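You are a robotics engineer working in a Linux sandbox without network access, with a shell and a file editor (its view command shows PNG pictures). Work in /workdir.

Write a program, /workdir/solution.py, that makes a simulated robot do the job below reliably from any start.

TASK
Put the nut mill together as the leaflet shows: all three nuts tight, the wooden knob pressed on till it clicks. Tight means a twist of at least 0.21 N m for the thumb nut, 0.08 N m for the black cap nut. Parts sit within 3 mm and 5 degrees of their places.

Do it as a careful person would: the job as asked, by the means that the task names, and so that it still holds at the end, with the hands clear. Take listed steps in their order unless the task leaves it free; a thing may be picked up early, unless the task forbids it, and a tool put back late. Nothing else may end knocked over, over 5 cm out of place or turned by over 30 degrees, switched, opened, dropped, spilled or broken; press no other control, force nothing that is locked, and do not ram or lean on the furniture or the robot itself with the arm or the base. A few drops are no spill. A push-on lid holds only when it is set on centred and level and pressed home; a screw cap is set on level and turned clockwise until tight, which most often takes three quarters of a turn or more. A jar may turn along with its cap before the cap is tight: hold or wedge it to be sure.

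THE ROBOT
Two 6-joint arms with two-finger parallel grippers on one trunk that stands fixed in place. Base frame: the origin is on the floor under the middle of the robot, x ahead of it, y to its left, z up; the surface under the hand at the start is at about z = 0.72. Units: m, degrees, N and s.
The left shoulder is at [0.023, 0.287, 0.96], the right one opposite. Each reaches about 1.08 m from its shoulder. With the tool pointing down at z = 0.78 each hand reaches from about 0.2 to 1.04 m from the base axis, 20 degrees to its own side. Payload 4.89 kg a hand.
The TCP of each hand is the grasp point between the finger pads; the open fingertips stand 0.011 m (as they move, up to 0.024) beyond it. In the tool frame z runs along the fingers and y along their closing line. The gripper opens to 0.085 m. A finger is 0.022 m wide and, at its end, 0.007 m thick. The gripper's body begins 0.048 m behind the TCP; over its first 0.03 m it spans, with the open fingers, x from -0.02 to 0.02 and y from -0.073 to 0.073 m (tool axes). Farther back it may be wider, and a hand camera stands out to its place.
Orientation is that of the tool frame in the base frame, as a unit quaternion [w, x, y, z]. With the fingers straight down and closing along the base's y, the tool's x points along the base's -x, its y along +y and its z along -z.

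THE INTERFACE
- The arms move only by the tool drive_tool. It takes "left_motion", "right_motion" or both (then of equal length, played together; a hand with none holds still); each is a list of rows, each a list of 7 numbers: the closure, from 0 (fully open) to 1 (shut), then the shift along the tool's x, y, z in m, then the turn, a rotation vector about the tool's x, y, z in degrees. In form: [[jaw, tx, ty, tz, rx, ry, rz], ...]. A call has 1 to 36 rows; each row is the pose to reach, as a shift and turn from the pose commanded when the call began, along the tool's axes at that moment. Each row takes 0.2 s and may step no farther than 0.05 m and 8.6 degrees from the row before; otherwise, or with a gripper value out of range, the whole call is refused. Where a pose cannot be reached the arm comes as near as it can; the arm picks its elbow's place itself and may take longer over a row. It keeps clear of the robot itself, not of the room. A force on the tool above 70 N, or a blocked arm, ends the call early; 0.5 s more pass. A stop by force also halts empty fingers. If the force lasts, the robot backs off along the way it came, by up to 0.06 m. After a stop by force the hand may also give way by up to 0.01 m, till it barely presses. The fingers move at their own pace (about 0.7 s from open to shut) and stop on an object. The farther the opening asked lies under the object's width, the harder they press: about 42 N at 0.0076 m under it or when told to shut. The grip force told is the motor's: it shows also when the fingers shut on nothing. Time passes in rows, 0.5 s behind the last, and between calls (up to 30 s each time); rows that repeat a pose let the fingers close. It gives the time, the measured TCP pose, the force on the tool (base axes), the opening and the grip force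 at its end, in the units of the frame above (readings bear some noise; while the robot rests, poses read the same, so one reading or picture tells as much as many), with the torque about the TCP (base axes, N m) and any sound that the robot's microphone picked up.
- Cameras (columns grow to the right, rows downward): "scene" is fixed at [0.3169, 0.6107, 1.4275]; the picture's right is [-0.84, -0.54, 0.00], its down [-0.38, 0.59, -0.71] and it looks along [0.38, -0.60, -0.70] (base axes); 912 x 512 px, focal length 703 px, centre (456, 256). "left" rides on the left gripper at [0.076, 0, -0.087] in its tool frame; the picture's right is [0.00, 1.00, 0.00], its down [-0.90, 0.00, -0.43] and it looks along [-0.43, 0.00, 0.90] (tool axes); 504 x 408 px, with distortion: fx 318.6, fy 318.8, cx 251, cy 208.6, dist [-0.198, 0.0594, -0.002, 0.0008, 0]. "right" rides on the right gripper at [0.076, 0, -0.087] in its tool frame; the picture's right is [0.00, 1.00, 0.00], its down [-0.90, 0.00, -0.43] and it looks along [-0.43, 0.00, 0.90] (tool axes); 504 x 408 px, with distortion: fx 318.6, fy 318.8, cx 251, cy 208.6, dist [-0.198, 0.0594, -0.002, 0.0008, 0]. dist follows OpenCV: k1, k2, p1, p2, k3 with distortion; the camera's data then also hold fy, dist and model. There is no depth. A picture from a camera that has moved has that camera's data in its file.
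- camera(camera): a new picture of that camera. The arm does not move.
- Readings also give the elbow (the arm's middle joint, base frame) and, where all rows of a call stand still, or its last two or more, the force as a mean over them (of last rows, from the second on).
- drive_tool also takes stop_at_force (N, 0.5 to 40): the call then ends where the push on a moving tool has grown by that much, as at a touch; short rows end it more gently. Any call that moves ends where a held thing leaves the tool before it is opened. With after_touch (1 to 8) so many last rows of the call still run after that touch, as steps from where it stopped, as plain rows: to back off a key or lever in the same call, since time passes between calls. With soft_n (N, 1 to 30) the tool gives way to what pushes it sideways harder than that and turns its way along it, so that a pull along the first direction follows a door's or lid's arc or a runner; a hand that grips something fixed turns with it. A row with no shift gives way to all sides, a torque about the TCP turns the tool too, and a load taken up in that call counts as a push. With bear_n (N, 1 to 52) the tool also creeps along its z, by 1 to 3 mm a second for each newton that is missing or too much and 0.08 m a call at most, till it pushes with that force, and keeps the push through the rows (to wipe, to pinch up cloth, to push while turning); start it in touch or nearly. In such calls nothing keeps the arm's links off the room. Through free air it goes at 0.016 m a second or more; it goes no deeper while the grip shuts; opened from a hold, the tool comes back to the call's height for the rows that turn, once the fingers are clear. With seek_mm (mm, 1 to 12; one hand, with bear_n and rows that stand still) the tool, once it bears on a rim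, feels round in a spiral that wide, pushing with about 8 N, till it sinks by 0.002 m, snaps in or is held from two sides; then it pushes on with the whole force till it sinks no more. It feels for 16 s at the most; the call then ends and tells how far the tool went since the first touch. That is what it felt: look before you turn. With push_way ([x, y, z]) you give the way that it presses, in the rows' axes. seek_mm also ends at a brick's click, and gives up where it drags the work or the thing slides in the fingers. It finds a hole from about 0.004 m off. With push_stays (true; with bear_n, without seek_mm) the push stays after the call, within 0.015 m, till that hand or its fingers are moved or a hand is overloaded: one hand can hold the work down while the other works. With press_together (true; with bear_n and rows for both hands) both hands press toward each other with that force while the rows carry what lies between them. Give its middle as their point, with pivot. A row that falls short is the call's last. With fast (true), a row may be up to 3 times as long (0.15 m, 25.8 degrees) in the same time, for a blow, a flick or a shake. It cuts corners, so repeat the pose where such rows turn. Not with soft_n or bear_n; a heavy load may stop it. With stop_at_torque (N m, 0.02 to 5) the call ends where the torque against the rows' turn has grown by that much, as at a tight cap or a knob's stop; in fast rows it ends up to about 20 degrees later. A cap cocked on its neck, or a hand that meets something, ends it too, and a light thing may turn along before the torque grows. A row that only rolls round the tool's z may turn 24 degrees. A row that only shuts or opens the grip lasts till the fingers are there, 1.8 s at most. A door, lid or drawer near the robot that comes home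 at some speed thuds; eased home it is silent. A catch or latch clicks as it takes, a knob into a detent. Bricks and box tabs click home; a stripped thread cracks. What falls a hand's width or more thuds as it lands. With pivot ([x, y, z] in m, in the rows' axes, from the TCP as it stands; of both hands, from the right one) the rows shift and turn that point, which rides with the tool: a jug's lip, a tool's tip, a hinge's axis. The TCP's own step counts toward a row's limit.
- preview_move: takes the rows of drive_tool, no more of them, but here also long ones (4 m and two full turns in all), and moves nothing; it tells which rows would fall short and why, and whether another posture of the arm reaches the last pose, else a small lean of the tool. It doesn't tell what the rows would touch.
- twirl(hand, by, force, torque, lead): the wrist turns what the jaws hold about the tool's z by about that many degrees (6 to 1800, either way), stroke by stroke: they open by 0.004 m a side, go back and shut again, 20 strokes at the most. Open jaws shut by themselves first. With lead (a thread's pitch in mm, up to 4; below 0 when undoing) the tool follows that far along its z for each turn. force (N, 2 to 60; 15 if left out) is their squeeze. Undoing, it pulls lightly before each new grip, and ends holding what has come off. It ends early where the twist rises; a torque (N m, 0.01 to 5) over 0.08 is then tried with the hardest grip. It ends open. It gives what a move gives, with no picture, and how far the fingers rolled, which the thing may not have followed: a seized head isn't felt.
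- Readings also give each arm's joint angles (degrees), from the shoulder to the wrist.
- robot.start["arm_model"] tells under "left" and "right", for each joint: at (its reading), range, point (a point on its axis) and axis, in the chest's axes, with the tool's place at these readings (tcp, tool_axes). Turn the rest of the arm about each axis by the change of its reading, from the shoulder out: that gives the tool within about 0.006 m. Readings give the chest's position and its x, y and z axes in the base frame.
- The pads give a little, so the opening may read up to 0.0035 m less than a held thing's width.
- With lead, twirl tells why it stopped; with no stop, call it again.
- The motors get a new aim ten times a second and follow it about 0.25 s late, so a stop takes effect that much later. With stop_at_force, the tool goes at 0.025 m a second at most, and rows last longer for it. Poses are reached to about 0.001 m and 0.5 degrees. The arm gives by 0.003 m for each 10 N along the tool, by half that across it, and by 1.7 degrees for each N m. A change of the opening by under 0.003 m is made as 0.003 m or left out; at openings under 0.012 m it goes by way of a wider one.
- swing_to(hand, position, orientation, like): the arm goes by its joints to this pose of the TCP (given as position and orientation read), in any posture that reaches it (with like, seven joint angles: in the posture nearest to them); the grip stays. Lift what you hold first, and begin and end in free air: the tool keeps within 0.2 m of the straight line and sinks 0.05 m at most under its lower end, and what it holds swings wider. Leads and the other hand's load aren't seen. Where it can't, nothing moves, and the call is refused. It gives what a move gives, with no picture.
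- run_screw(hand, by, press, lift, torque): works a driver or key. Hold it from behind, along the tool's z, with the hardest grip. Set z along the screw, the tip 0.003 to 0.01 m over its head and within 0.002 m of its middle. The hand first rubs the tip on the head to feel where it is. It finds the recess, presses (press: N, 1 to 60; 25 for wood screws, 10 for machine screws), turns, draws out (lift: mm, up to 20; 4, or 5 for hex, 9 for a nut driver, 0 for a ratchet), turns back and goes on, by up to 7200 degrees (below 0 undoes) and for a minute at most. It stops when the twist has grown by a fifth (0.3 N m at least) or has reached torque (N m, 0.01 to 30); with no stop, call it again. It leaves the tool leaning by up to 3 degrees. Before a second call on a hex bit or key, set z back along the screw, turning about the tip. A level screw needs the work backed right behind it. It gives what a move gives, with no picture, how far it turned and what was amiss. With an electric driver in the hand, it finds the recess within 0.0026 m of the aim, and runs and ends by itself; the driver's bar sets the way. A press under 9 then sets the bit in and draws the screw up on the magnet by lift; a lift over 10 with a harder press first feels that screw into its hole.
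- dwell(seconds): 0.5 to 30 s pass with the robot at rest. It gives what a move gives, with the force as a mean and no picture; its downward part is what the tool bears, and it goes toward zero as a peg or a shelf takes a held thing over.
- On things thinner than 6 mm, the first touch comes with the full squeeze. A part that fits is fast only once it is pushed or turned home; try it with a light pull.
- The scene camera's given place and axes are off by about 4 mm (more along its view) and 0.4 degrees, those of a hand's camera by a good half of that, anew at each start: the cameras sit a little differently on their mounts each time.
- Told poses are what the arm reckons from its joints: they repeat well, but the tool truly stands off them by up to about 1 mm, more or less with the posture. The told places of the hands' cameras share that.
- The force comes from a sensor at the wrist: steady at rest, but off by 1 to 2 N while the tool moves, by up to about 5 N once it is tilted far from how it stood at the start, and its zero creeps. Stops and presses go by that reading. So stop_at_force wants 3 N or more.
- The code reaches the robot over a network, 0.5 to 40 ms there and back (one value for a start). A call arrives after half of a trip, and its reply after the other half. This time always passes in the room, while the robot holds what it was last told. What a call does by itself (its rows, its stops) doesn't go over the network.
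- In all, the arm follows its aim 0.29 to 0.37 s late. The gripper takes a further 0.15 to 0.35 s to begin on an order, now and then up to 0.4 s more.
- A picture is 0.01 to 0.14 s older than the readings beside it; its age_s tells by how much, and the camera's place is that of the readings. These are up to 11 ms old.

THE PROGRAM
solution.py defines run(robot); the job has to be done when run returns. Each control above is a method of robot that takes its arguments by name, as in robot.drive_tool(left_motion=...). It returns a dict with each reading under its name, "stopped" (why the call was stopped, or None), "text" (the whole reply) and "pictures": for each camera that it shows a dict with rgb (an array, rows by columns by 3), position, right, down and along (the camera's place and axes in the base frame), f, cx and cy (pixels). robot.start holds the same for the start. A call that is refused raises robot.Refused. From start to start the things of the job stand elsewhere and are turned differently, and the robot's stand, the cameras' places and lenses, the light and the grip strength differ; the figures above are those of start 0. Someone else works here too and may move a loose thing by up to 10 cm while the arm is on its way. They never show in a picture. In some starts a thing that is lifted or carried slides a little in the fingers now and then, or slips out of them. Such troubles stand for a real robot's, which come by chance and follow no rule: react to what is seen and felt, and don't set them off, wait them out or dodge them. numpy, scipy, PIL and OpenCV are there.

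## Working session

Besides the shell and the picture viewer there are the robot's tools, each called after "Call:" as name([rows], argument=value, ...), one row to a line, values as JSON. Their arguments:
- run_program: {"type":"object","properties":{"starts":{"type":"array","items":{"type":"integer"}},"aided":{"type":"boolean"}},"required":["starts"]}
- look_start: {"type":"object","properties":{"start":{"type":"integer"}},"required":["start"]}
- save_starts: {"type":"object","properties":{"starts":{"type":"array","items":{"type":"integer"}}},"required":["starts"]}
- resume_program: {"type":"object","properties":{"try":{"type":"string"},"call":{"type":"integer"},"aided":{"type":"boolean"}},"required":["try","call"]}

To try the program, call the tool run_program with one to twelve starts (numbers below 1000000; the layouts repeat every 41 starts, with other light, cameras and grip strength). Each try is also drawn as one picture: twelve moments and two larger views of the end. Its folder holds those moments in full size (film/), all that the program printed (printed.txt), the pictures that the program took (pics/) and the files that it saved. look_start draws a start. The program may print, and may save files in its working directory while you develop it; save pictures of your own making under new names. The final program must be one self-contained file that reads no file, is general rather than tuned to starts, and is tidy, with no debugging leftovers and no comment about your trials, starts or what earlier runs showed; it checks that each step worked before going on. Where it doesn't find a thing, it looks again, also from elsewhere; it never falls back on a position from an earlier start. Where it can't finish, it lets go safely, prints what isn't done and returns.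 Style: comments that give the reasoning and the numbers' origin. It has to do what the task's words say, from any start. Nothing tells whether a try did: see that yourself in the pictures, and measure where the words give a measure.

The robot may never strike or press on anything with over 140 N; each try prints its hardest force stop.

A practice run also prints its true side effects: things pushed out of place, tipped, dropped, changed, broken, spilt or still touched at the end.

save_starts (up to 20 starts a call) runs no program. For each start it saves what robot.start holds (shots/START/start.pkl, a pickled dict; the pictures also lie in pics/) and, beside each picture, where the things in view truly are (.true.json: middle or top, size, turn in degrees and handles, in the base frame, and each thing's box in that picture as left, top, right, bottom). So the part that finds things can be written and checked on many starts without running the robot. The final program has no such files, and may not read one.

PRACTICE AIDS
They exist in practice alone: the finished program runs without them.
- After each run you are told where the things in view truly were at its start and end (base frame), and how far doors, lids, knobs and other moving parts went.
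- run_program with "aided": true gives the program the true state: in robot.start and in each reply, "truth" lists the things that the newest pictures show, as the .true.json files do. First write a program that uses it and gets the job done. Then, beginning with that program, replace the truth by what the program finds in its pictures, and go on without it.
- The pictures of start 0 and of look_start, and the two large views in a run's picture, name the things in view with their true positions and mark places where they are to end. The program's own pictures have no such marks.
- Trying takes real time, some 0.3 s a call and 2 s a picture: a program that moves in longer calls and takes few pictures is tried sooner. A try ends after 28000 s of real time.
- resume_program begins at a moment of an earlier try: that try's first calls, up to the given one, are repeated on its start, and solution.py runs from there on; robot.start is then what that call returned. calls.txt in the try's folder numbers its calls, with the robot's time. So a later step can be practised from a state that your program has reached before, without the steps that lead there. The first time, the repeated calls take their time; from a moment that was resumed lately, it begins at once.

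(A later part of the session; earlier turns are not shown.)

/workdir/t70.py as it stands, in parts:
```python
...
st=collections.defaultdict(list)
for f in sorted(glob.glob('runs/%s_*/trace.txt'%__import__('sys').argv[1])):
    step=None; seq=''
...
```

```bash
cd /workdir; sed -n 72,414p src/80_handling.py
```

```text
    return True


def pick(bench, part, plan):
    arm, grip = plan.arm, plan.grip
    bench.grasps.append((arm, plan.start @ grip.pose))
    bench.go(arm, plan.start @ grip.pose @ STANDOFF, grip.opening)
    # A last look, since someone may have moved the part. Until it is in the hand it counts as lost.
    others, view = bench.besides(part), arm.look()
    part.pose, score = fit(part.shape, plan.start, [view], (1, 1, 0.05, 0.05, 0.05, 0.05), others)
    part.score = 0.0
    if score < 0.15 or colour_match(part, [view], others) < 0.15:
        raise Trouble(f"the {part.shape.name} isn't where it was")
    close_in(arm, part.pose @ grip.pose)
    arm.set_jaws(0)
    if not holds(arm, grip.width):
        raise Trouble(f"the jaws missed the {part.shape.name}")
    bench.held, part.score = part, score
    for each in bench.arms:
        each.sounds = ""
    arm.load, arm.grip, arm.taken = Thing(part.shape, inverse(arm.pose) @ part.pose), grip, arm.pose
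    # The jaws may have pushed it aside, but it still rests at the same height.
    pose, score = fit_load(arm, arm.look(), [], (1.5, 1, 0.05, 0), along=unit(-arm.pose[2, :3] * (1, 0, 1)))
    if score > 0.15:
        arm.load.pose = pose


def carry(bench, arm, pose):
    """Brings the held part to this pose."""
    bench.go(arm, pose @ inverse(arm.load.pose))
    if not holds(arm, arm.grip.width):
        raise Trouble(f"the {arm.load.shape.name} slipped out")


def back_off(arm):
    """Draws the fingers straight back, as far as the arm can."""
    arm.drive(itertools.takewhile(arm.reaches, between(arm.aim, arm.aim @ STANDOFF, 0.015)))


def let_go(bench, arm):
    bench.held.pose = arm.pose @ arm.load.pose
    arm.set_jaws(arm.grip.opening)
    bench.held = arm.load = None
    back_off(arm)


def put_down(bench, arm, pose):
    carry(bench, arm, shift(z=0.025) @ pose)
    arm.move(shift(z=-3 * MM) @ pose @ inverse(arm.load.pose), step=3 * MM, stop_at_force=5)
    let_go(bench, arm)


def put_back(bench, arm):
    """Sets the held part down where it was taken. If it has swung too far in the fingers to be set down as it
    was, the hand goes back as it stood; if there is no way back at all, it sinks from where it is."""
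    with contextlib.suppress(Trouble):
        return put_down(bench, arm, bench.held.pose)
    if holds(arm, arm.grip.width):
        with contextlib.suppress(Trouble):
            bench.try_to_go(arm, shift(z=0.07) @ arm.taken, leeway=3 * MM)
        arm.move(shift(z=TABLE_Z - arm.aim[2, 3]) @ arm.aim, step=5 * MM, stop_at_force=5)
    if holds(arm, arm.grip.width):
        let_go(bench, arm)


def recover(bench):
    """After trouble: puts a held part back, and frees both hands."""
    for arm in sorted(bench.arms, key=lambda arm: arm is bench.busy):
        if arm.load and holds(arm, arm.grip.width):
            put_back(bench, arm)
        elif not arm.load and apart(arm.aim, PARKED[arm.side])[0] > 5 * MM:
            if arm.opening < arm.gap - MM:
                arm.set_jaws(arm.gap + 8 * MM)
            back_off(arm)
        if arm.load:  # it has fallen
            part = bench.held
            let_go(bench, arm)
            part.pose[2, 3], part.score = TABLE_Z, 0.0
        if bench.busy:
            bench.park(arm)
    bench.busy = None


# ---------------------------------------------------------------- making room, and changing the grip

# How far its axis leans when a round part lies on its side, from its taper.
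LYING = {SHAFT: 96, HOPPER: 67.5, KNOB: 85, BUSH: 90, COLLAR: 90, NUT: 90, CAP: 90}


def resting_places(bench, part, keep_out):
    """Poses in which the part can rest on a board with room round it: upright ones first, then by their room."""
    shape, skin = part.shape, skin_balls(Thing(part.shape, np.eye(4)))
    upright = [turn(Z, yaw) for yaw in range(0, 360 // (shape.folds or 360), 30) if shape is not SHAFT]
    # A part on its head may need room before it can be turned over, and falls the last 15 degrees by itself.
    headlong = [turn(Y, 180)] if part.axis[2] < -0.7 else []
    lying = [turn(Z, toward) @ turn(Y, LYING[shape] + short) for toward in range(0, 360, 30)
             for short in (0, 15)[:1 + len(headlong)] if shape in LYING]
    grid = np.array([shift(x * MM, y * MM, BOARD_TOP) for x in range(-120, 121, 20) for y in range(-80, 81, 20)])
    others, found = bench.besides(part) + keep_out, []
    for board, stance in itertools.product(bench.besides(bench.mill, *bench.loose(), *bench.mounted), upright + lying + headlong):
        stance = frame(-np.r_[apply(stance, shape.middle)[:2], np.min(shape.skin @ stance[2, :3])]) @ stance
        feet = placed(grid @ stance, skin[apply(stance, skin[:, :3])[:, 2] < 4 * MM])
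        poses, overhang = board.pose @ grid @ stance, np.max(abs(feet[..., :2]) - (0.14, 0.095), (1, 2)).clip(0)
        usable = overhang <= (0.03 if shape is DRAWER else 0)  # it is wide enough to stand firmly even so
        # Lifted a little, it is clear of the board unless one of the board's pegs is in its way.
        usable[usable] = clearance(placed(shift(z=6 * MM) @ poses[usable], skin), [board], 6 * MM) > 5 * MM
        poses, overhang = poses[usable], overhang[usable]
        room = clearance(placed(poses, skin[::3]), [thing for thing in others if thing is not board], 0.05, -np.inf)
        # Best is a roomy place within easy reach of both arms, but not toward the table's edge.
        x, y = poses[:, :2, 3].T
        merit = np.minimum(room, 0.04) - 0.06 * np.hypot(x - 0.5, y) - 0.25 * (board.middle[0] - x).clip(0) - 4 * overhang
        found += [(-round(stance[2, 2]), -merit[k], poses[k]) for k in np.argsort(-merit) if room[k] > 0.012][:1]
    return [pose for *_, pose in sorted(found, key=lambda place: place[:2])]


def firm_grips(shape):
    return [grip for grip in grips(shape) if grip.cost < LOOSE]


def set_aside(bench, part, source, goal=None, keep_out=()):
    """Moves a part to a free place: if possible, one from where it can be taken to the goal. Tells whether it did."""
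    choice, options = grips(part.shape), []
    for pose in resting_places(bench, part, list(keep_out)):
        place = station_at(part.shape, pose, source.things)
        there = mismatch(part.shape, pose, part.pose) > 0.02 and next(plans(bench, choice, source, place), None)
        if there:
            onward = first_workable(bench, part, firm_grips(part.shape), place, goal) if goal else there
            # Of the places from which it can't go straight on, those that turn it nearer to upright are better.
            options.append((there.cost + (onward.cost if onward else 200 - 10 * pose[2, 2]), place))
        if sum(cost < 100 for cost, _ in options) >= 4:
            break
    for _, place in sorted(options, key=lambda option: option[0]):
        plan = first_workable(bench, part, choice, source, place)
        if plan:
            pick(bench, part, plan)
            put_down(bench, plan.arm, plan.way[-1])
            return True
    return False


def clear_away(bench, part, keep_out):
    bench.locate(part)
    if not set_aside(bench, part, station_at(part.shape, part.pose, bench.obstacles(part)), keep_out=keep_out):
        raise Trouble(f"the {part.shape.name} is in the way and can't be moved")


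def easiest(bench, arms, options, gaps, things):
    """Arms with options that they can carry out, the easiest first. An option is a list of tool poses."""
    costs = np.array([strain(arm.side, options, gaps, things).max(1) for arm in arms])
    for side, k in zip(*np.unravel_index(np.argsort(costs, axis=None)[:np.isfinite(costs).sum()], costs.shape)):
        yield arms[side], options[k]


def go_to_easiest(bench, options, gaps, things):
    """Brings a hand to the first pose of the easiest option; gives the arm and the option."""
    for arm, poses in itertools.islice(easiest(bench, bench.arms, np.array(options), gaps, things), 20):
        if bench.try_to_go(arm, poses[0], gaps[0]):
            return arm, poses
    raise Trouble("neither hand gets there")


# Tool poses, seen from the tip of the shut fingers.
POKES = [turn(Z, toward) @ turn(Y, lean) @ turn(Z, roll - toward) @ DOWN @ shift(z=-fingertip(0))
         for lean in (0, 15, 30) for toward in range(0, 360, 45 if lean else 360) for roll in range(0, 360, 45)]


def tip_over(bench, bar):
    """Pushes a bar that stands on its long edge over onto its underside. The fingers meet it 5 mm above its
    middle: high enough to tip it, and to pass over it once it lies."""
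    spot, near = apply(bar.pose, (bar.shape.middle[0], 0, 5 * MM)) + 5 * MM * Z, unit(bar.axis * (1, 1, 0))
    options = [[frame(spot + far * near) @ poke for far in (0.028, -0.003)] for poke in POKES]
    arm, (_, beyond) = go_to_easiest(bench, options, (0,), bench.obstacles(bar))
    arm.move(beyond, step=3 * MM, stop_at_force=8)
    back_off(arm)


def take(bench, part, ways, keep_out=()):
    """Takes a part with a grip that can bring it along one of the ways. Gives the plan.

    If no grip suits both ends, the part is first set down some other way; if there is no room for the
    fingers, its neighbours are moved, the nearest first."""
    if part.shape in BARS and abs(part.axis[2]) < 0.5:
        tip_over(bench, part)
        bench.locate(part)
    moved = []
    for _ in range(5):
        things = bench.obstacles(part)
        source, goal = station_at(part.shape, part.pose, things), Station(ways, things)
        plan = first_workable(bench, part, firm_grips(part.shape), source, goal)
        if plan:
            pick(bench, part, plan)
            return plan
        if not set_aside(bench, part, source, goal, keep_out):
            gaps = {thing: thing.distance(skin_balls(part)[:, :3]).min() for thing in bench.loose(part, *moved)}
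            if min(gaps.values(), default=1) > 0.15:
                break
            moved.append(min(gaps, key=gaps.get))
            clear_away(bench, moved[-1], [*keep_out, Thing(part.shape, part.pose)])
        bench.locate(part)
    raise Trouble(f"no grip suits the {part.shape.name}")


# ---------------------------------------------------------------- putting parts in

def slide(bench, arm, poses, slack, gropes):
    """Moves the held part through the poses; where it is stopped, it gropes for the way on, so many times at most.
    Tells whether it got within `slack` of the last pose; if not, it is back at the first."""
    way, to_tool = unit(poses[-1][:3, 3] - poses[-2][:3, 3]), inverse(arm.load.pose)
    rows = np.array(poses + [frame(2 * MM * way) @ poses[-1]]) @ to_tool  # 2 mm more, to be sure of the seat

    def short():
        return (poses[-1] - arm.pose @ arm.load.pose)[:3, 3] @ way

    def nearest():
        return np.argmin(np.linalg.norm(rows[:, :3, 3] - arm.pose[:3, 3], axis=1))

    arm.drive(glide(arm.aim, rows[0], 4 * MM) + list(rows[1:]), stop_at_force=8)
    groped = False
    for _ in range(gropes):
        before = short()
        if before < slack or not holds(arm, arm.grip.width):
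            break
        arm.press(way, 8, 3, seek_mm=3)
        groped = True
        if short() > before - 1.5 * MM:
            break
        # It has sunk into something: the rest of the way lies as far aside as the feeling led.
        aside = arm.pose[:3, 3] - rows[nearest(), :3, 3]
        rows = frame(aside - way * (aside @ way)) @ rows
        arm.drive(rows[min(nearest() + 1, len(rows) - 1):], stop_at_force=8)
    if not holds(arm, arm.grip.width):
        raise Trouble(f"the {arm.load.shape.name} slipped out")
    if (groped or arm.load.shape in BARS) and short() < slack:
        # The hand also gets lower when the part tips in the fingers; a bar does that at a few N.
        seen = refit_load(arm, arm.look(), [bench.mill] + bench.mounted)
        part = arm.pose @ arm.load.pose
        beside = np.linalg.norm(np.cross((part - poses[-1])[:3, 3], way))
        if (groped and not seen) or beside > 8 * MM or angle_between(part[:3, 2], poses[-1][:3, 2]) > 12:
            slack = -np.inf
    if short() < slack:
        return True
    arm.drive(rows[nearest()::-2])
    return False


def insert(bench, arm, host, way, slack):
    """Brings the held part along a way that is given in the host's frame."""
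    shape = arm.load.shape
    if host is bench.mill:
        # A part with a key or two holes is tried a little turned, by 1 mm at its ends, if it doesn't go in.
        gropes, changes = 3, [turn(Z, skew) for skew in np.array([0, 1, -1]) * np.degrees(MM / shape.radius)]
    else:
        # The crank turns so easily that it would follow the groping. So the part is lifted and tried
        # 1.4 mm to every side: about as far off as its hole still finds the pin.
        gropes, changes = 0, [np.eye(4)] + [frame(apply(turn(Z, 120 * k + 60 * (k > 2)), 1.4 * MM * X)) for k in range(6)]
    for change in changes:
        carry(bench, arm, host.pose @ way[0])
        view = arm.look()
        seen = refit_load(arm, view)
        # The way was chosen for the grip as it was taken. A long part always shows, unless it has swung far.
        if angle_between(arm.load.axis, inverse(arm.grip.pose)[:3, 2]) > 10 or (shape.radius > LONG and not seen):
            raise Trouble(f"the {shape.name} has swung in the fingers")
        refit_host(bench, host, view, Thing(shape, view.tool @ arm.load.pose))
        corners = host.pose @ way @ change
        if slide(bench, arm, [pose for a, b in zip(corners, corners[1:]) for pose in between(a, b, 3 * MM)], slack, gropes):
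            return
    raise Trouble(f"the {shape.name} doesn't go in")


KNOB_SEAT = 85, 0, 12  # mm in the crank's frame


def place_crank(bench, pose):
    bench.part(CRANK).pose = pose
    if bench.part(KNOB) in bench.mounted:
        bench.part(KNOB).pose = pose @ frame(np.multiply(KNOB_SEAT, MM))


def refit_host(bench, host, view, *screens):
    """Corrects the pose of the mill, or that of the crank, which turns with the shaft."""
    if host is bench.mill:
        return bench.refit_mill(view, *screens)
    screens = [part for part in bench.mounted if part not in (host, bench.part(SHAFT))] + list(screens)
    starts = [about(host.pose[:3, 3], turn(Z, angle)) @ host.pose for angle in (0, -4, 4, -8, 8)]
    pose, score = best_fit(CRANK, starts, [view], (1, 1, 0.05, 0.3, 0.5, 5), screens, (5, *FINE))
    if score < 0.15:
        raise Trouble("the crank isn't where it was")
    place_crank(bench, pose)


# Until the bush holds it, the shaft leans by up to 5 degrees.
SHAFT_LEANS = np.array([turn(Z, toward) @ turn(Y, lean) for lean, step in ((0, 360), (2.5, 60), (5, 30))
                        for toward in range(0, 360, step)])


def sits(bench, part, seat, most, view):
    """Whether this picture, or else a second look from two sides, shows the part on its seat or at most so far above it."""
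    def shown(views):
        starts = seat @ SHAFT_LEANS if part.shape is SHAFT else [seat]
        pose, score = best_fit(part.shape, starts, views, (0.5, 0.5, 5, 2, 2, 1), bench.besides(part))
        return score > 0.15 and pose[2, 3] - seat[2, 3] < most

    return shown([view]) or shown(bench.close_views(apply(seat, part.shape.middle), 0.22))


def straight_down(seat, mouth, x=0):
    """The corners (mm) of the way to a seat that is so high, for a part that first meets something at `mouth`.
    From 24 mm above that, the camera still sees under the part."""
    return [(x, 0, z) for z in (mouth + 24, mouth + 6, seat)]


def mount(bench, part, corners, slack=4.5, host=None, prepare=None):
    """Lowers a part through the corners (mm, in the frame of the mill or of another host) onto its seat,
    unless it is there, and checks that it sits there.

    slack: from within so many mm it drops into place by itself, so the fingers needn't fit in all the way.
    prepare: what has to be done to the seat first."""
    def off():
        return apply(inverse(host.pose), part.pose[:3, 3]) / MM - corners[-1]

    host = host or bench.mill
    if part in bench.mounted:
        return
    if np.linalg.norm(off()[:2]) < 10:  # it has left the hand over its seat, and may have dropped into place
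        part.pose, part.score = shift(z=-off()[2] * MM) @ part.pose, DOUBTFUL
    bench.locate(part)
    if np.linalg.norm(off()[:2]) > 3.5 or not -10 < off()[2] < 2.5:  # a nut may be 8 mm down its thread
        if prepare and np.linalg.norm(off()[:2]) > 10:
            prepare(bench)
        way = np.array([frame(np.multiply(corner, MM)) for corner in corners])
        spins = 4 if part.shape is CRANK else part.shape.folds or 24
        ends = np.array([way[0], shift(z=(slack - 1) * MM) @ way[-1]])
        plan = take(bench, part, np.array([host.pose @ ends @ turn(Z, 360 * k / spins) for k in range(spins)]))
        way = way @ frame(axes=(inverse(host.pose) @ plan.way[-1])[:3, :3])
        insert(bench, plan.arm, host, way, slack * MM)
        let_go(bench, plan.arm)
        view = plan.arm.look()
        refit_host(bench, host, view, part)
        seat = host.pose @ way[-1]
        if not sits(bench, part, seat, max(slack, 4.5) * MM, view):
            raise Trouble(f"the {part.shape.name} doesn't sit right")
        part.pose = seat
    bench.mounted.append(part)
```

```bash
cd /workdir; cat src/90_job.py
```

```text
# ---------------------------------------------------------------- working on parts that are in the mill

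def from_above(width):
    """Grips across something upright, seen from the floor that it stands on; the pads' lower corners stay 2.5 mm over that."""
    return [shift(z=(2.5 + 11 * np.sin(np.radians(abs(lean)))) * MM) @ turn(Y, lean) @ DOWN @ shift(z=-fingertip(width))
            for lean in (0, 15, -15, 30, -30)]


# ---------------------------------------------------------------- the drawer

DRAWER_HOME = shift(0, -5.5 * MM, 10 * MM)
LANE = Shape("drawer's lane", [box(-60, 60, -200, -60, 9, 70), box(-25, 25, -225, -190, 20, 70)], 20)


def drawer_pose(inside, lift, dip=0):
    """The drawer in the mill's frame with its back so many mm inside the opening and over its floor, dipped by some degrees."""
    return shift(0, (inside - 59.8) * MM, (10 + lift) * MM) @ turn(X, -dip) @ shift(y=-54 * MM)


def insert_drawer(bench):
    """Puts the drawer in as far as the finger inside it allows: then it is more than half in and can't tip out."""
    drawer, mill = bench.part(DRAWER), bench.mill
    lane = Thing(LANE, mill.pose)
    for part in bench.loose(drawer):
        if clearance(skin_balls(part), [lane], table=-np.inf) < 0:
            clear_away(bench, part, [lane])
    bench.locate(drawer)
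    # It has 4.4 mm of play in height. It enters with its back dipped, which keeps its front above the boards' pegs.
    way = np.array([drawer_pose(-10, 20, 4), drawer_pose(-10, 1.8, 4), drawer_pose(16, 1.8, 4), drawer_pose(36, 2.2),
                    drawer_pose(64, 1.5)])
    arm = take(bench, drawer, (mill.pose @ way)[None], [lane]).arm
    insert(bench, arm, mill, way, 9 * MM)
    let_go(bench, arm)
    bench.mounted.append(drawer)


def find_drawer(bench):
    """Looks how far the drawer is in; gives the distance from its place. While most of its weight
    is outside, it tips over the edge of the base plate."""
    drawer, mill = bench.part(DRAWER), bench.mill
    front = apply(drawer.pose, (0, -0.06, 0.02))
    view = bench.look_at(bench.last_used, front, 0.25, aslant(unit(mill.pose[:3, 1] - 2 * Z), 0))
    bench.refit_mill(view)
    starts = [mill.pose @ about((0, -0.074, 0.01), turn(X, tip)) @ drawer_pose(inside, 0)
              for inside in range(108, 20, -5) for tip in ((0, 2, 4, 6) if inside < 70 else (0,))]
    drawer.pose, drawer.score = best_fit(DRAWER, starts, [view], (0.5, 4, 0.05, 0.1, 0.05, 0.5), [mill])
    if drawer.score < 0.15:
        bench.mounted.remove(drawer)
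        raise Trouble("the drawer isn't in the mill")
    return apart(drawer.pose, mill.pose @ DRAWER_HOME)[0]


def push_drawer(bench):
    """Takes the drawer by its knob, lifts it level, since its back would else catch on the bar
    under the shaft's cup, and pushes it home."""
    drawer, mill, width, opening = bench.part(DRAWER), bench.mill, 0.0216, 0.034
    level = mill.pose @ shift(0, apply(inverse(mill.pose), drawer.pose[:3, 3])[1], 11 * MM)
    home = mill.pose @ DRAWER_HOME @ shift(0, 2 * MM, MM)
    choice = [shift(0, -0.08, 0.0125) @ turn(Z, spin) @ grip for spin in (90, -90) for grip in from_above(width)]
    options = [[drawer.pose @ grip @ STANDOFF, drawer.pose @ grip, level @ grip, home @ grip] for grip in choice]
    arm, (_, at_knob, lifted, pushed) = go_to_easiest(bench, options, (opening, width), bench.obstacles(drawer))
    close_in(arm, at_knob)
    arm.set_jaws(0)
    if holds(arm, width):
        arm.drive(between(at_knob, lifted, 3 * MM) + between(lifted, pushed, 3 * MM), stop_at_force=8)
        drawer.pose = arm.pose @ inverse(at_knob) @ drawer.pose
    arm.set_jaws(opening)
    back_off(arm)


def fit_drawer(bench):
    if bench.part(DRAWER) not in bench.mounted:
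        insert_drawer(bench)
    if find_drawer(bench) > 2 * MM:
        push_drawer(bench)
        if find_drawer(bench) > 2 * MM:
            raise Trouble("the drawer isn't shut")


# ---------------------------------------------------------------- what goes over the shaft

SHAFT_SEAT, SHAFT_TOP = 61, 201  # heights are in mm above the mill's underside


def along_shaft(bench, follow, centre, seat):
    """The corners of a way over the leaning shaft: along its axis down to the height `follow`,
    then to the middle by the height `centre`, then to the seat."""
    views = bench.close_views(apply(bench.mill.pose, (0, 0, 0.16)), 0.22)
    bench.refit_mill(views[0])
    foot = bench.mill.pose @ shift(z=SHAFT_SEAT * MM)
    pose, score = best_fit(SHAFT, foot @ SHAFT_LEANS, views, (1, 1, 0.01, 1.5, 1.5, 0.01), bench.besides(bench.part(SHAFT)))
    shaft = inverse(bench.mill.pose) @ (pose if score > 0.12 else foot)
    tip, lower = (apply(shaft, (0, 0, (z - SHAFT_SEAT) * MM))[:2] / MM for z in (SHAFT_TOP, follow))
    return [(*tip, SHAFT_TOP + 24), (*tip, SHAFT_TOP + 6), (*lower, follow), (0, 0, centre), (0, 0, seat)]


def fit_bridge(bench):
    mount(bench, bench.part(BRIDGE), along_shaft(bench, 174, 172, 146))  # the studs end at 169


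def fit_bush(bench):
    mount(bench, bench.part(BUSH), along_shaft(bench, 170, 158, 146.5))  # the bridge's top is at 154


# ---------------------------------------------------------------- the nuts

PITCH = 1.25 * MM
NUT_WIDTH, NUT_OPENING = 0.0296, 0.038

# `grip` is the tool's pose at the start of a stroke, seen from the nut's seat; `span` the degrees that a stroke may have.
Twirl = collections.namedtuple("Twirl", "speed arm grip span step")


def best_twirl(arms, centre, things, other=None):
    """The arm and the grip that turn an upright nut fastest. `other`: the balls of the other arm, if it is near."""
    best = None
    for k, grip in enumerate(from_above(NUT_WIDTH)):
        # The robot allows 24 degrees a row for a roll about the tool's own axis, and 8.6 for any other turn.
        step, poses = 8 if k else 22, np.array([turn(Z, -angle) @ grip for angle in range(0, 360, 10)])
        for arm in arms:
            tools = frame(centre) @ poses
            usable = np.isfinite(strain(arm.side, tools, (NUT_OPENING, NUT_WIDTH), things))
            usable &= posture(arm.side, tools @ STANDOFF)[0] > 2
            if other is not None:
                usable &= [gap_between(balls, other) > 15 * MM for balls in arm_balls(arm.side, tools, NUT_OPENING)]
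            for first in np.flatnonzero(usable & ~np.roll(usable, 1)):
                span = 10 * (np.argmin(np.roll(usable, -first)) - 1)
                speed = span / (0.4 * span / step + 5)  # there and back at 0.2 s a row, and 5 s for the jaws
                if span >= 30 and (not best or speed > best.speed):
                    best = Twirl(speed, arm, poses[first], span, step)
        if best and best.span > 200:
            break
    return best


class Spanner:
    """A hand round a nut. Angles count clockwise from the start of the stroke."""

    def __init__(self, bench, twirl, nut, seat, angle=0, lead=PITCH):
        """Puts the open jaws round the nut, whose seat is so many mm high."""
        if not twirl:
            raise Trouble(f"neither hand can turn the {nut.shape.name}")
        self.arm, self.twirl, self.angle, self.lead = twirl.arm, twirl, angle, lead
        self.centre = np.r_[nut.pose[:2, 3], bench.mill.pose[2, 3] + seat * MM]
        bench.go(self.arm, self.pose(angle) @ STANDOFF, NUT_OPENING)
        bench.refit_mill(self.arm.look())
        self.centre[:2] = nut.pose[:2, 3]
        close_in(self.arm, self.pose(angle))

    def pose(self, angle):
        # Each stroke follows the thread down to the same height; the pads are long enough for the nut at any height.
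        return frame(self.centre + Z * self.lead * (self.twirl.span - angle) / 360) @ turn(Z, -angle) @ self.twirl.grip

    def turn_to(self, angle, **options):
        angle = np.clip(angle, 0, self.twirl.span)
        angles = np.linspace(self.angle, angle, 2 + int(abs(angle - self.angle) / self.twirl.step))
        stopped = self.arm.drive([self.pose(each) for each in angles[1:]], **options)
        self.angle = (15 - heading(self.arm.aim @ inverse(self.twirl.grip))) % 360 - 15 if stopped else angle
        return stopped

    def grip(self):
        self.arm.set_jaws(0)
        return holds(self.arm, NUT_WIDTH)

    def release(self):
        self.arm.set_jaws(NUT_OPENING)

    def twist(self):
        return self.arm.twist(self.centre)

    def stroke(self, torque):
        """Turns to the end of the stroke or until the twist has grown by `torque`: briskly while the nut runs
        free, then in steps of 3 degrees. Gives the twist that falls away as the jaws open."""
        idle, wary = self.twist(), 0
        while self.angle < self.twirl.span - 1 and self.twist() - idle < torque:
            if wary:
                self.turn_to(self.angle + 3)
                wary -= self.twist() - idle < 0.05
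            else:
                wary = 5 if self.turn_to(self.twirl.span, stop_at_torque=0.08) else 0
        loaded = self.twist()
        self.release()
        return loaded - self.twist()


def tighten(bench, twirl, nut, seat, least):
    """Screws a nut down to its seat (mm high) and to well over the least twist (N m) that counts as tight."""
    spanner, turned = Spanner(bench, twirl, nut, seat), 0
    while turned < 12 * 360:  # the threads have under 8 turns
        if not spanner.grip():
            bench.mounted.remove(nut)
            nut.score = 0.0
            raise Trouble(f"the {nut.shape.name} has come off")
        twist = spanner.stroke(least + 0.13)
        turned += max(spanner.angle, 60)
        spanner.turn_to(0)  # also after the last stroke: from there the hand has a way out
        if twist > least + 0.1:  # a leaning hand's reading may be off by that much
            break
    else:
        raise Trouble(f"the {nut.shape.name} doesn't get tight")
    back_off(spanner.arm)
    nut.pose[2, 3] = spanner.centre[2]
    if not sits(bench, nut, nut.pose, 4 * MM, spanner.arm.look()):  # it began 7 mm or more above its seat
        raise Trouble(f"the {nut.shape.name} is stuck on its thread")


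def fit_thumb_nut(bench, index, x):
    nut = bench.part(NUT, index)
    mount(bench, nut, straight_down(161, 169, x), 2.5)  # it slides down the stud to where the thread begins
    centre = apply(bench.mill.pose, (x * MM, 0, 0.154))
    tighten(bench, best_twirl(bench.arms, centre, bench.obstacles(nut)), nut, 154, 0.21)


# ---------------------------------------------------------------- the crank, its cap nut and its knob

def square_shaft(bench):
    """Turns the shaft's square parallel to the mill. The jaws do that as they shut on it, unless they meet two
    corners; then they try again at another angle."""
    shaft, floor = bench.part(SHAFT), bench.mill.pose @ shift(z=0.176)
    options = [[floor @ turn(Z, spin) @ grip @ STANDOFF, floor @ turn(Z, spin) @ grip, floor @ turn(Z, spin + 45) @ grip]
               for grip in from_above(8.6 * MM) for spin in range(0, 360, 90)]
    arm, (_, *poses) = go_to_easiest(bench, options, (0.022, 8.6 * MM), bench.obstacles(shaft))
    bench.refit_mill(arm.look())
    straight, askew = bench.mill.pose @ shift(z=0.176) @ inverse(floor) @ np.array(poses)
    for pose in (straight, askew):
        close_in(arm, pose)
        arm.set_jaws(0)
        squared = 7.8 * MM < arm.gap < 10 * MM  # 8.6 across the flats, 12.2 across the corners, 7.5 on the thread
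        arm.drive(between(arm.aim, straight, 3 * MM))
        arm.set_jaws(0.022)
        if squared:
            return back_off(arm)
    raise Trouble("the shaft's square can't be felt")


def fit_crank(bench):
    mount(bench, bench.part(CRANK), straight_down(176, SHAFT_TOP), prepare=square_shaft)


def find_crank(bench):
    """Looks which way the crank points; gives the degrees from the mill's x, counter-clockwise."""
    crank, hub = bench.part(CRANK), bench.mill.pose @ shift(z=0.176)
    view = bench.look_at(bench.arms[0], hub[:3, 3], 0.27, aslant(-Z, 14))
    bench.refit_mill(view)
    hub = bench.mill.pose @ shift(z=0.176)
    # Its weight sags it by 2.5 degrees, as far as the play of shaft and square allows; that hardly shows from above.
    starts = [hub @ turn(Z, yaw) @ turn(Y, 2.5) for yaw in range(0, 360, 6)]
    place_crank(bench, best_fit(CRANK, starts, [view], (0.5, 0.5, 0.05, 0.3, 0.5, 5), widths=(6, 3, 1.5, 0.6))[0])
    refit_host(bench, crank, view)
    return heading(inverse(hub) @ crank.pose)


def block_crank(bench, centre, things):
    """Puts one hand's shut fingers into the crank's path, since the shaft would turn along with the cap nut.
    Gives the other hand's way to turn the nut."""
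    pointing = heading(inverse(bench.mill.pose) @ bench.part(CRANK).pose)
    tools = [bench.mill.pose @ turn(Z, pointing - ahead) @ shift(0.072, 0, 0.177) @ turn(Y, lean) @ turn(Z, roll) @ DOWN
             @ shift(z=-fingertip(0)) for ahead in range(30, 331, 15) for lean in (45, 58) for roll in range(0, 360, 90)]
    options, found = np.array([[tool @ STANDOFF, tool] for tool in tools]), []
    for arm in bench.arms:
        for _, poses in itertools.islice(easiest(bench, [arm], options, (0,), bench.obstacles()), 0, 60, 3):
            twirl = best_twirl([bench.other(arm)], centre, things, arm_balls(arm.side, poses[1], 0))
            if twirl:
                found.append((twirl, arm, poses))
    for twirl, arm, (outside, inside) in sorted(found, key=lambda option: -option[0].speed)[:20]:
        side, over_nut = twirl.arm.side, frame(centre) @ twirl.grip @ STANDOFF
        passable = route(side, PARKED[side], over_nut, NUT_OPENING, None, bench.obstacles(), arm_balls(arm.side, inside, 0))
        if passable and bench.try_to_go(arm, outside, 0):
            close_in(arm, inside)
            bench.busy = arm
            return twirl
    raise Trouble("neither hand can hold the crank")


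def fit_cap(bench):
    cap = bench.part(CAP)
    mount(bench, cap, straight_down(196, SHAFT_TOP), 2.5)
    find_crank(bench)
    things = bench.obstacles(cap, bench.part(CRANK))
    twirl = block_crank(bench, apply(bench.mill.pose, (0, 0, 0.188)), things)
    tighten(bench, twirl, cap, 188, 0.08)
    bench.park(twirl.arm)
    back_off(bench.busy)
    bench.busy = None


def point_crank(bench):
    """Turns the crank by its cap nut until it points along the mill's x, as in the leaflet."""
    cap, crank = bench.part(CAP), bench.part(CRANK)
    for _ in range(6):
        off = find_crank(bench)
        if abs(off) < 2.5:
            return
        twirl = best_twirl(bench.arms, cap.pose[:3, 3], bench.obstacles(cap, crank))
        spanner = Spanner(bench, twirl, cap, 188, 0 if off > 0 or not twirl else twirl.span, 0)
        start = spanner.angle
        if spanner.grip():
            spanner.turn_to(start + off)
        spanner.release()
        back_off(spanner.arm)
        place_crank(bench, about(crank.pose[:3, 3], turn(Z, start - spanner.angle)) @ crank.pose)
    raise Trouble("the crank doesn't stay where it is put")


def fit_knob(bench):
    """The crank points along the mill's length by now, so that the push on its end lands within the base plate."""
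    def clicked():
        return any(word in arm.sounds for arm in bench.arms for word in ("click", "snap"))

    knob, (x, _, seat) = bench.part(KNOB), KNOB_SEAT
    find_crank(bench)
    mount(bench, knob, straight_down(seat, seat + 15, x), 9, bench.part(CRANK))  # it needs only to stand on the pin
    if clicked():
        return
    top = apply(knob.pose, (0, 0, 0.036))
    options = [[frame(top + above * Z) @ poke for above in (0.03, 0)] for poke in POKES]
    arm, (above, pressed) = go_to_easiest(bench, options, (0,), bench.obstacles(knob))
    arm.move(pressed, step=3 * MM, stop_at_force=5)
    for force in (12, 20, 28, 36, 44, 52):  # push fits take 5 to 45 N
        if not clicked():
            arm.press(-Z, force, 8)
    for _ in range(2):  # the first move only takes the load off the arm, which has given way
        arm.move(above)
    if not clicked():
        raise Trouble("the knob doesn't click")


def centre_shaft(bench):
    """The work on the knob levers the shaft to one side of its play. The jaws bring it back
    to the middle as they shut on the cap nut from two sides."""
    cap, crank = bench.part(CAP), bench.part(CRANK)
    spanner = Spanner(bench, best_twirl(bench.arms, cap.pose[:3, 3], bench.obstacles(cap, crank)), cap, 188, lead=0)
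    for angle in (0, 90):
        spanner.turn_to(angle)
        spanner.grip()
        spanner.release()
    back_off(spanner.arm)


# ---------------------------------------------------------------- the job

# The leaflet's steps in their order.
STEPS = [
    ("find the parts", Bench.survey),
    ("drawer", fit_drawer),
    ("grinding ring", lambda bench: mount(bench, bench.part(RING), straight_down(80, 92))),
    ("hopper", lambda bench: mount(bench, bench.part(HOPPER), straight_down(91.5, 104))),
    ("grinding shaft", lambda bench: mount(bench, bench.part(SHAFT), straight_down(SHAFT_SEAT, 126))),
    ("bridge", fit_bridge),
    ("first thumb nut", lambda bench: fit_thumb_nut(bench, 0, 63)),
    ("second thumb nut", lambda bench: fit_thumb_nut(bench, 1, -63)),
    ("bush", fit_bush),
    ("collar", lambda bench: mount(bench, bench.part(COLLAR), straight_down(164, SHAFT_TOP), 7)),
    ("crank", fit_crank),
    ("cap nut", fit_cap),
    ("crank turned for the knob", point_crank),
    ("knob", fit_knob),
    ("shaft centred", centre_shaft),
    ("crank as in the leaflet", point_crank)]


def persist(bench, name, step, tries=5):
    """Does a step; after trouble it frees the hands, looks where the mill is and begins the step again."""
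    bench.grasps = []
    for attempt in range(tries):
        try:
            if attempt:
                recover(bench)
                if bench.mill:
                    bench.check_mill()
            step(bench)
            return True
        except Trouble as trouble:
            print(f"{name}: {trouble}")
    return False


def run(robot):
    bench = Bench(robot)
    for number, (name, step) in enumerate(STEPS):
        if not persist(bench, name, step):
            print("Not done:", ", ".join(name for name, _ in STEPS[number:]))
            with contextlib.suppress(Trouble):
                recover(bench)
            break
    else:
        print("The nut mill is put together.")
    for arm in bench.arms:
        with contextlib.suppress(Trouble):
            bench.park(arm)
```

```bash
cd /workdir; grep -n "press" $(ls -d runs/026_start286)/trace.txt | cut -c1-400 | head; for d in runs/02[456]_start*; do grep -H "insert/slide/press" $d/trace.txt 2>/dev/null | sed -e 's/runs\///' -e 's/\/trace.txt//' -e 's/  */ /g' | cut -c1-260; done | head -60
```

```text
352: 574.8 r [-70.3   1.8 185.8] off [ 6.9 -1.5 -5.2] 0.7d F [-8.8  3.1  4.5] Mz -0.01 gap 28.3 fit_thumb_nut/mount/insert/slide/press  {'the right tool went since the first touch': '[0.007, -0.0012, -0.002]'}
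651:1008.8 r [ -0.8  -2.2 222.2] off [-0.1  1.9 -4.9] 1.0d F [-1.1 -0.4  0.8] Mz -0.02 gap 30.1 fit_cap/mount/insert/slide/press STOP stopped in row 3 (right hand): it sank and bears again, or is held from two sides; the commanded pose is now t {'the right tool went since the first touch': '[0.0001, 0.002, -0.0049]'}
833:1244.1 r [ 88.5  -1.  241.8] off [-0.8  0.6 -3. ] 0.7d F [-4.5  0.  12.2] Mz 0.00 gap 0.0 fit_knob/press  {'heard': 'snap'}
024_start214: 874.5 r [ -0.3 0.5 178. ] off [ 1.1 -0.5 -5.3] 0.0d F [-0.3 -0.1 1.7] Mz 0.01 gap 28.0 fit_bush/mount/insert/slide/press STOP stopped in row 3 (right hand): it sank and bears again, or is held from two sides; the commanded pose is now t {'the rig
024_start218:1030.8 r [ 0.6 1.9 220.7] off [ 0.9 -0.5 -5. ] 1.8d F [-1.5 0.7 8.7] Mz 0.00 gap 29.7 fit_cap/mount/insert/slide/press {'the right tool went since the first touch': '[0.0015, 0.0, -0.005]'}
024_start218:1275.7 l [ 72.9 -2.5 224.4] off [ 0.9 0.8 -9.6] 0.4d F [-0.1 0.1 2.2] Mz 0.00 gap 27.7 fit_knob/mount/insert/slide/press STOP stopped in row 3 (left hand): it sank and bears again, or is held from two sides; the commanded pose is now th {'the left
024_start232: 412.4 l [ 0. -22.7 172.5] off [ -0.3 0.5 -27.4] 7.4d F [-0.2 -1.9 0.7] Mz 0.24 gap 12.1 mount/insert/slide/press STOP stopped in row 3 (left hand): it sank and bears again, or is held from two sides; the commanded pose is now th {'the left tool w
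024_start232: 431.0 l [ 1. -21.8 164.6] off [-0.1 -0.3 -8.7] 3.1d F [-1.2 -4. 7.4] Mz 0.09 gap 12.1 mount/insert/slide/press {'the left tool went since the first touch': '[-0.0003, -0.0002, -0.0082]'}
024_start233: 359.6 l [ -9. -16.6 180.2] off [-0.4 0.2 -8.9] 0.6d F [-1.4 2.6 1.1] Mz -0.24 gap 11.9 mount/insert/slide/press STOP stopped in row 3 (left hand): it sank and bears again, or is held from two sides; the commanded pose is now th {'the left tool we
024_start233: 378.1 l [ -9. -16.3 179.2] off [ 0.3 0.1 -1.2] 2.4d F [-2.6 4.1 7.4] Mz -0.21 gap 11.9 mount/insert/slide/press {'the left tool went since the first touch': '[0.0005, -0.0003, -0.0012]'}
024_start233: 406.1 l [ -7.4 -15.5 178.9] off [ 0.1 -0.5 -1.1] 1.7d F [-0.2 6.5 7.5] Mz -0.21 gap 11.9 mount/insert/slide/press {'the left tool went since the first touch': '[0.0006, -0.0008, -0.0008]'}
024_start233: 434.0 l [ -8.5 -17.3 177.3] off [-1.5 -0. -1.6] 2.3d F [-0.9 3.3 5.7] Mz -0.38 gap 11.9 mount/insert/slide/press {'the left tool went since the first touch': '[-0.0016, -0.0005, -0.0013]'}
024_start233: 452.5 l [ -8. -18.7 177.4] off [-1.9 -1.8 0.2] 3.2d F [-0.1 3.4 5.4] Mz -0.18 gap 11.9 mount/insert/slide/press {'the left tool went since the first touch': '[-0.0015, -0.0007, -0.0003]'}
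024_start233:1265.3 r [ 1.1 2.5 218.5] off [ 2.3 -0.8 -5.1] 1.2d F [-1.1 0.2 -0.2] Mz -0.02 gap 28.4 fit_cap/mount/insert/slide/press STOP stopped in row 3 (right hand): it sank and bears again, or is held from two sides; the commanded pose is now t {'the righ
024_start233:1505.2 r [ 94.8 -8.1 222.5] off [ 1.4 3. -8.6] 1.4d F [ 0.5 -1.3 2.7] Mz 0.06 gap 27.5 fit_knob/mount/insert/slide/press STOP stopped in row 3 (right hand): it sank and bears again, or is held from two sides; the commanded pose is now t {'the righ
024_start233:1532.1 r [ 98.5 -13.7 227.2] off [ 0.4 0.2 -3.3] 0.8d F [ 0. -3.3 8.1] Mz 0.02 gap 27.3 fit_knob/mount/insert/slide/press {'the right tool went since the first touch': '[-0.0003, 0.0002, -0.0031]'}
024_start233:1545.9 r [ 94.1 -14.2 219.9] off [-0.8 3.9 -7.7] 1.7d F [ 0.7 -1.4 1.9] Mz 0.07 gap 27.3 fit_knob/mount/insert/slide/press STOP stopped in row 3 (right hand): it sank and bears again, or is held from two sides; the commanded pose is now t {'the ri
024_start233:1573.2 r [ 97.3 -22.6 223.8] off [-0.1 -1. -4.4] 1.8d F [ 0.3 -0.7 8.4] Mz 0.03 gap 27.3 fit_knob/mount/insert/slide/press {'the right tool went since the first touch': '[-0.0007, -0.0006, -0.0042]'}
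024_start233:1636.9 r [ 97.2 -3.1 220.5] off [ -1. 3.2 -10.6] 0.4d F [ 0.5 -0.8 0.9] Mz 0.01 gap 27.5 fit_knob/mount/insert/slide/press STOP stopped in row 3 (right hand): it sank and bears again, or is held from two sides; the commanded pose is now t {'the ri
024_start237:1644.1 r [ 98.2 11.6 231.3] off [-0.7 0.1 -2.4] 0.5d F [1.2 0.1 8.5] Mz 0.05 gap 27.5 fit_knob/mount/insert/slide/press {'the right tool went since the first touch': '[-0.0002, -0.0004, -0.0019]'}
024_start237:1662.4 r [ 99.1 11.6 229.1] off [-0.3 -0.7 -2.6] 2.6d F [ 1.4 -1. 9.2] Mz 0.05 gap 27.2 fit_knob/mount/insert/slide/press {'the right tool went since the first touch': '[-0.0002, -0.0008, -0.0024]'}
024_start237:1681.7 r [ 98.8 1.4 222.5] off [ 2.3 0.9 -8.8] 0.7d F [1.6 0.4 3.8] Mz 0.04 gap 27.2 fit_knob/mount/insert/slide/press STOP stopped in row 3 (right hand): it sank and bears again, or is held from two sides; the commanded pose is now t {'the right 
024_start237:1695.1 r [ 98.7 0.2 222.4] off [ 2.2 2.5 -8.4] 0.2d F [ 1.7 -0.4 3.7] Mz 0.06 gap 27.2 fit_knob/mount/insert/slide/press STOP stopped in row 3 (right hand): it sank and bears again, or is held from two sides; the commanded pose is now t {'the righ
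024_start238:1065.8 r [ -0.4 2.3 220.4] off [ 2.5 0.3 -5.2] 0.5d F [ 0.7 -0.3 1.1] Mz 0.00 gap 28.8 fit_cap/mount/insert/slide/press STOP stopped in row 3 (right hand): it sank and bears again, or is held from two sides; the commanded pose is now t {'the right
024_start239:1107.9 r [ 38.4 0.7 211.9] off [ 0. -2. -5.5] 0.9d F [-0.7 -1.4 0.2] Mz 0.02 gap 25.3 fit_crank/mount/insert/slide/press STOP stopped in row 3 (right hand): it sank and bears again, or is held from two sides; the commanded pose is now t {'the righ
024_start239:1118.1 r [ 43. 2.6 210.7] off [ 1.6 -4.5 -1. ] 0.8d F [-1.7 1.3 -1.3] Mz 0.06 gap 25.3 fit_crank/mount/insert/slide/press STOP stopped in row 3 (right hand): it sank and bears again, or is held from two sides; the commanded pose is now t {'the rig
024_start239:1130.0 r [ 32.7 1. 213.8] off [-0.5 -1.3 -5.2] 1.1d F [-0.9 -0.4 0.4] Mz 0.06 gap 25.3 fit_crank/mount/insert/slide/press STOP stopped in row 3 (right hand): it sank and bears again, or is held from two sides; the commanded pose is now t {'the rig
024_start239:1139.5 r [ 37.5 2.7 212.8] off [ 1.5 -4.6 -0.9] 1.2d F [-2. 2. -2.1] Mz 0.09 gap 25.3 fit_crank/mount/insert/slide/press STOP stopped in row 3 (right hand): it sank and bears again, or is held from two sides; the commanded pose is now t {'the righ
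024_start239:1159.8 r [ 27.1 0.4 201.6] off [ 0.1 -2.7 -11.5] 1.4d F [-0.9 1. 0.5] Mz 0.14 gap 25.3 fit_crank/mount/insert/slide/press STOP stopped in row 3 (right hand): it sank and bears again, or is held from two sides; the commanded pose is now t {'the rig
024_start239:1178.3 r [ 25.3 -0.8 201.5] off [-1.4 1.6 0. ] 0.7d F [ 2.6 -1.4 5. ] Mz 0.04 gap 25.3 fit_crank/mount/insert/slide/press {'the right tool went since the first touch': '[-0.0014, 0.0017, 0.0003]'}
024_start240: 407.6 l [-10.5 -19.9 187.2] off [-1.5 0.2 -1.4] 1.4d F [2.2 0.1 5.9] Mz -0.19 gap 12.0 mount/insert/slide/press {'the left tool went since the first touch': '[-0.0016, 0.0003, -0.0016]'}
024_start241: 571.2 r [-62.8 -0.2 187.4] off [-0.7 -0.4 -7.9] 2.7d F [0.3 0.5 0.7] Mz -0.02 gap 28.7 fit_thumb_nut/mount/insert/slide/press STOP stopped in row 3 (right hand): it sank and bears again, or is held from two sides; the commanded pose is now t {'th
024_start241: 906.4 r [ 37.1 2. 205.1] off [ 1.8 -0.9 -0.6] 2.2d F [-0.6 -0.6 8.5] Mz -0.04 gap 25.2 fit_crank/mount/insert/slide/press {'the right tool went since the first touch': '[0.0016, -0.0013, -0.0008]'}
024_start241: 932.3 r [ 29.8 1.3 205.5] off [ 0.3 1.9 -1.2] 2.8d F [ 1.8 -4.2 7.9] Mz -0.07 gap 25.2 fit_crank/mount/insert/slide/press {'the right tool went since the first touch': '[0.0002, 0.0019, -0.001]'}
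024_start241:1046.0 r [ -0.6 2.2 220.2] off [ 1.6 0.6 -4.8] 1.0d F [-1.9 0. 0.6] Mz -0.01 gap 29.6 fit_cap/mount/insert/slide/press STOP stopped in row 3 (right hand): it sank and bears again, or is held from two sides; the commanded pose is now t {'the right 
025_start249: 949.6 r [ -7.6 3. 220.5] off [-0.6 2.5 -5.1] 1.0d F [ 2.2 -1. 1.4] Mz 0.02 gap 29.6 fit_cap/mount/insert/slide/press STOP stopped in row 3 (right hand): it sank and bears again, or is held from two sides; the commanded pose is now t {'the right t
025_start261: 871.2 r [ 0.9 1.1 220.4] off [ 0.6 -0.6 -4.9] 1.1d F [-1.2 0.6 0.9] Mz -0.03 gap 28.8 fit_cap/mount/insert/slide/press STOP stopped in row 3 (right hand): it sank and bears again, or is held from two sides; the commanded pose is now t {'the right
025_start263: 885.2 r [ -1.1 1.7 219.6] off [ 2. 0.5 -5.1] 0.9d F [-1.4 -0.7 0.8] Mz 0.03 gap 28.8 fit_cap/mount/insert/slide/press STOP stopped in row 3 (right hand): it sank and bears again, or is held from two sides; the commanded pose is now t {'the right 
025_start264:1401.4 r [ 1.5 -1.7 220.9] off [ 1.4 -0.7 -4.9] 0.7d F [0.7 0.7 1.5] Mz 0.01 gap 28.4 fit_cap/mount/insert/slide/press STOP stopped in row 3 (right hand): it sank and bears again, or is held from two sides; the commanded pose is now t {'the right 
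025_start265: 855.3 r [ 2.1 -1.5 220.6] off [-2.9 -2.1 -4.7] 0.4d F [1.3 1.6 0.6] Mz 0.00 gap 29.1 fit_cap/mount/insert/slide/press STOP stopped in row 3 (right hand): it sank and bears again, or is held from two sides; the commanded pose is now t {'the right 
025_start266: 220.1 l [ 1.4 1.2 118.9] off [ 0.7 -0.8 -0.7] 1.2d F [-1.7 -0.2 0.9] Mz 0.00 gap 56.1 mount/insert/slide/press STOP stopped in row 3 (left hand): it sank and bears again, or is held from two sides; the commanded pose is now th {'the left tool wen
025_start266: 244.8 l [ 0.6 0.7 111.9] off [-0.3 0.5 -6. ] 0.9d F [ -0.7 -12.3 4.3] Mz -0.49 gap 56.1 mount/insert/slide/press {'the left tool went since the first touch': '[-0.0001, 0.0003, 0.0001]'}
025_start266: 811.7 l [ -1.8 0.6 177.5] off [-0.2 1.5 -7.1] 0.5d F [-1. 0.2 0.3] Mz 0.03 gap 27.9 fit_bush/mount/insert/slide/press STOP stopped in row 3 (left hand): it sank and bears again, or is held from two sides; the commanded pose is now th {'the left t
025_start266: 960.2 r [ 0.5 -0.6 219.9] off [-0.5 -0.4 -4.9] 0.6d F [0.8 2.5 8.7] Mz 0.02 gap 28.8 fit_cap/mount/insert/slide/press {'the right tool went since the first touch': '[-0.0009, -0.0006, -0.0003]'}
025_start269:1063.3 r [ 2.7 1. 219.5] off [ 0.4 -2.9 -5. ] 0.8d F [-0.3 0.7 2.1] Mz 0.00 gap 29.6 fit_cap/mount/insert/slide/press STOP stopped in row 3 (right hand): it sank and bears again, or is held from two sides; the commanded pose is now t {'the right t
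025_start270: 874.7 r [ -5.9 0.8 189.8] off [1.5 0.8 0.1] 1.5d F [-3.1 -0.6 0.5] Mz 0.09 gap 23.5 mount/insert/slide/press STOP stopped in row 3 (right hand): it sank and bears again, or is held from two sides; the commanded pose is now t {'the right tool went
025_start270: 888.5 r [ -3.3 -3. 189.4] off [-1. -1.2 -0.1] 0.9d F [ 0.8 1.5 -0.6] Mz 0.07 gap 23.5 mount/insert/slide/press STOP stopped in row 3 (right hand): it sank and bears again, or is held from two sides; the commanded pose is now t {'the right tool we
025_start270: 906.6 r [ -2.5 -1.3 189.8] off [-0.6 -2.3 -0. ] 0.5d F [-1.8 1. 0.3] Mz 0.12 gap 23.5 mount/insert/slide/press STOP stopped in row 3 (right hand): it sank and bears again, or is held from two sides; the commanded pose is now t {'the right tool we
025_start271: 879.6 r [ -1.3 -2.3 220.4] off [ 2.1 -0.1 -5. ] 1.0d F [-3.1 -0.5 0.9] Mz 0.03 gap 29.6 fit_cap/mount/insert/slide/press STOP stopped in row 3 (right hand): it sank and bears again, or is held from two sides; the commanded pose is now t {'the rig
025_start272: 844.1 r [ 24.4 -1.1 206.2] off [-1.9 -3.3 -7.8] 2.0d F [ 1.6 -0.4 0.8] Mz -0.02 gap 27.2 fit_crank/mount/insert/slide/press STOP stopped in row 3 (right hand): it sank and bears again, or is held from two sides; the commanded pose is now t {'the 
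025_start272: 893.2 r [ -1. 0.6 220. ] off [-0.5 1.2 -5.1] 1.1d F [ 0.1 -2.3 1.4] Mz 0.00 gap 29.6 fit_cap/mount/insert/slide/press STOP stopped in row 3 (right hand): it sank and bears again, or is held from two sides; the commanded pose is now t {'the right 
025_start275: 376.5 r [ 2.1 -0. 162.6] off [ -2.5 0.2 -24.8] 4.9d F [-1.5 -0.8 2.1] Mz -0.03 gap 31.9 fit_bridge/mount/insert/slide/press STOP stopped in row 3 (right hand): it sank and bears again, or is held from two sides; the commanded pose is now t {'the 
026_start252: 331.8 r [ 1.9 -1.9 113.4] off [-1. -0.4 -9.6] 2.7d F [0.5 0.3 3.9] Mz -0.01 gap 57.1 mount/insert/slide/press STOP stopped in row 3 (right hand): it sank and bears again, or is held from two sides; the commanded pose is now t {'the right tool wen
026_start253: 229.7 r [ 24.2 -81.5 76.7] off [ 8.1 58.2 0.9] 2.8d F [-1.4 -1.1 0.8] Mz 0.05 gap 8.1 fit_drawer/insert_drawer/insert/slide/press STOP stopped in row 3 (right hand): it sank and bears again, or is held from two sides; the commanded pose is now t 
026_start253: 500.3 r [ 63.3 0.2 188.5] off [-0.4 -1.5 -8.8] 0.5d F [ 0.3 -0.6 0.5] Mz 0.02 gap 28.5 fit_thumb_nut/mount/insert/slide/press STOP stopped in row 3 (right hand): it sank and bears again, or is held from two sides; the commanded pose is now t {'th
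026_start253: 936.4 r [ -2.6 -0.2 220.4] off [-3.4 0.1 -5.4] 0.4d F [ 1.6 -0.7 -0.7] Mz 0.00 gap 29.6 fit_cap/mount/insert/slide/press STOP stopped in row 3 (right hand): it sank and bears again, or is held from two sides; the commanded pose is now t {'the rig
026_start257: 998.5 r [ -0. -2.9 220.4] off [-0.5 -2.9 -5. ] 1.1d F [-0.4 0.8 0.1] Mz -0.01 gap 29.6 fit_cap/mount/insert/slide/press STOP stopped in row 3 (right hand): it sank and bears again, or is held from two sides; the commanded pose is now t {'the righ
026_start267: 239.1 r [-43.4 -83.6 58.5] off [-4.9 62.2 -2.6] 0.4d F [-2. -2.6 -1. ] Mz 0.05 gap 3.8 fit_drawer/insert_drawer/insert/slide/press 
026_start267: 891.0 r [ 2.4 1.1 219.9] off [ 1.6 1.4 -5.5] 1.1d F [-1.6 -1.5 0.6] Mz 0.02 gap 28.8 fit_cap/mount/insert/slide/press STOP stopped in row 3 (right hand): it sank and bears again, or is held from two sides; the commanded pose is now t {'the right 
026_start273: 971.9 r [ 2.7 -0.7 221. ] off [-1.7 -2.9 -4.7] 1.3d F [ 1.1 1.4 -0.6] Mz 0.01 gap 30.0 fit_cap/mount/insert/slide/press STOP stopped in row 3 (right hand): it sank and bears again, or is held from two sides; the commanded pose is now t {'the righ
026_start277: 806.9 r [ 0. -0.2 176.6] off [ 0.2 0.3 -5.7] 0.6d F [-0.4 -0.4 0.7] Mz 0.04 gap 28.1 fit_bush/mount/insert/slide/press STOP stopped in row 3 (right hand): it sank and bears again, or is held from two sides; the commanded pose is now t {'the right
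026_start277: 967.2 r [ -1.8 0.1 220.2] off [-2.2 -0.3 -4.8] 0.8d F [ 0.9 -1. -0.2] Mz 0.03 gap 29.9 fit_cap/mount/insert/slide/press STOP stopped in row 3 (right hand): it sank and bears again, or is held from two sides; the commanded pose is now t {'the righ
026_start280: 853.7 r [ 1.3 0.9 220.3] off [ 0.7 -2.2 -4.8] 0.5d F [-0.7 3.2 0.8] Mz 0.03 gap 28.4 fit_cap/mount/insert/slide/press STOP stopped in row 3 (right hand): it sank and bears again, or is held from two sides; the commanded pose is now t {'the right 
```

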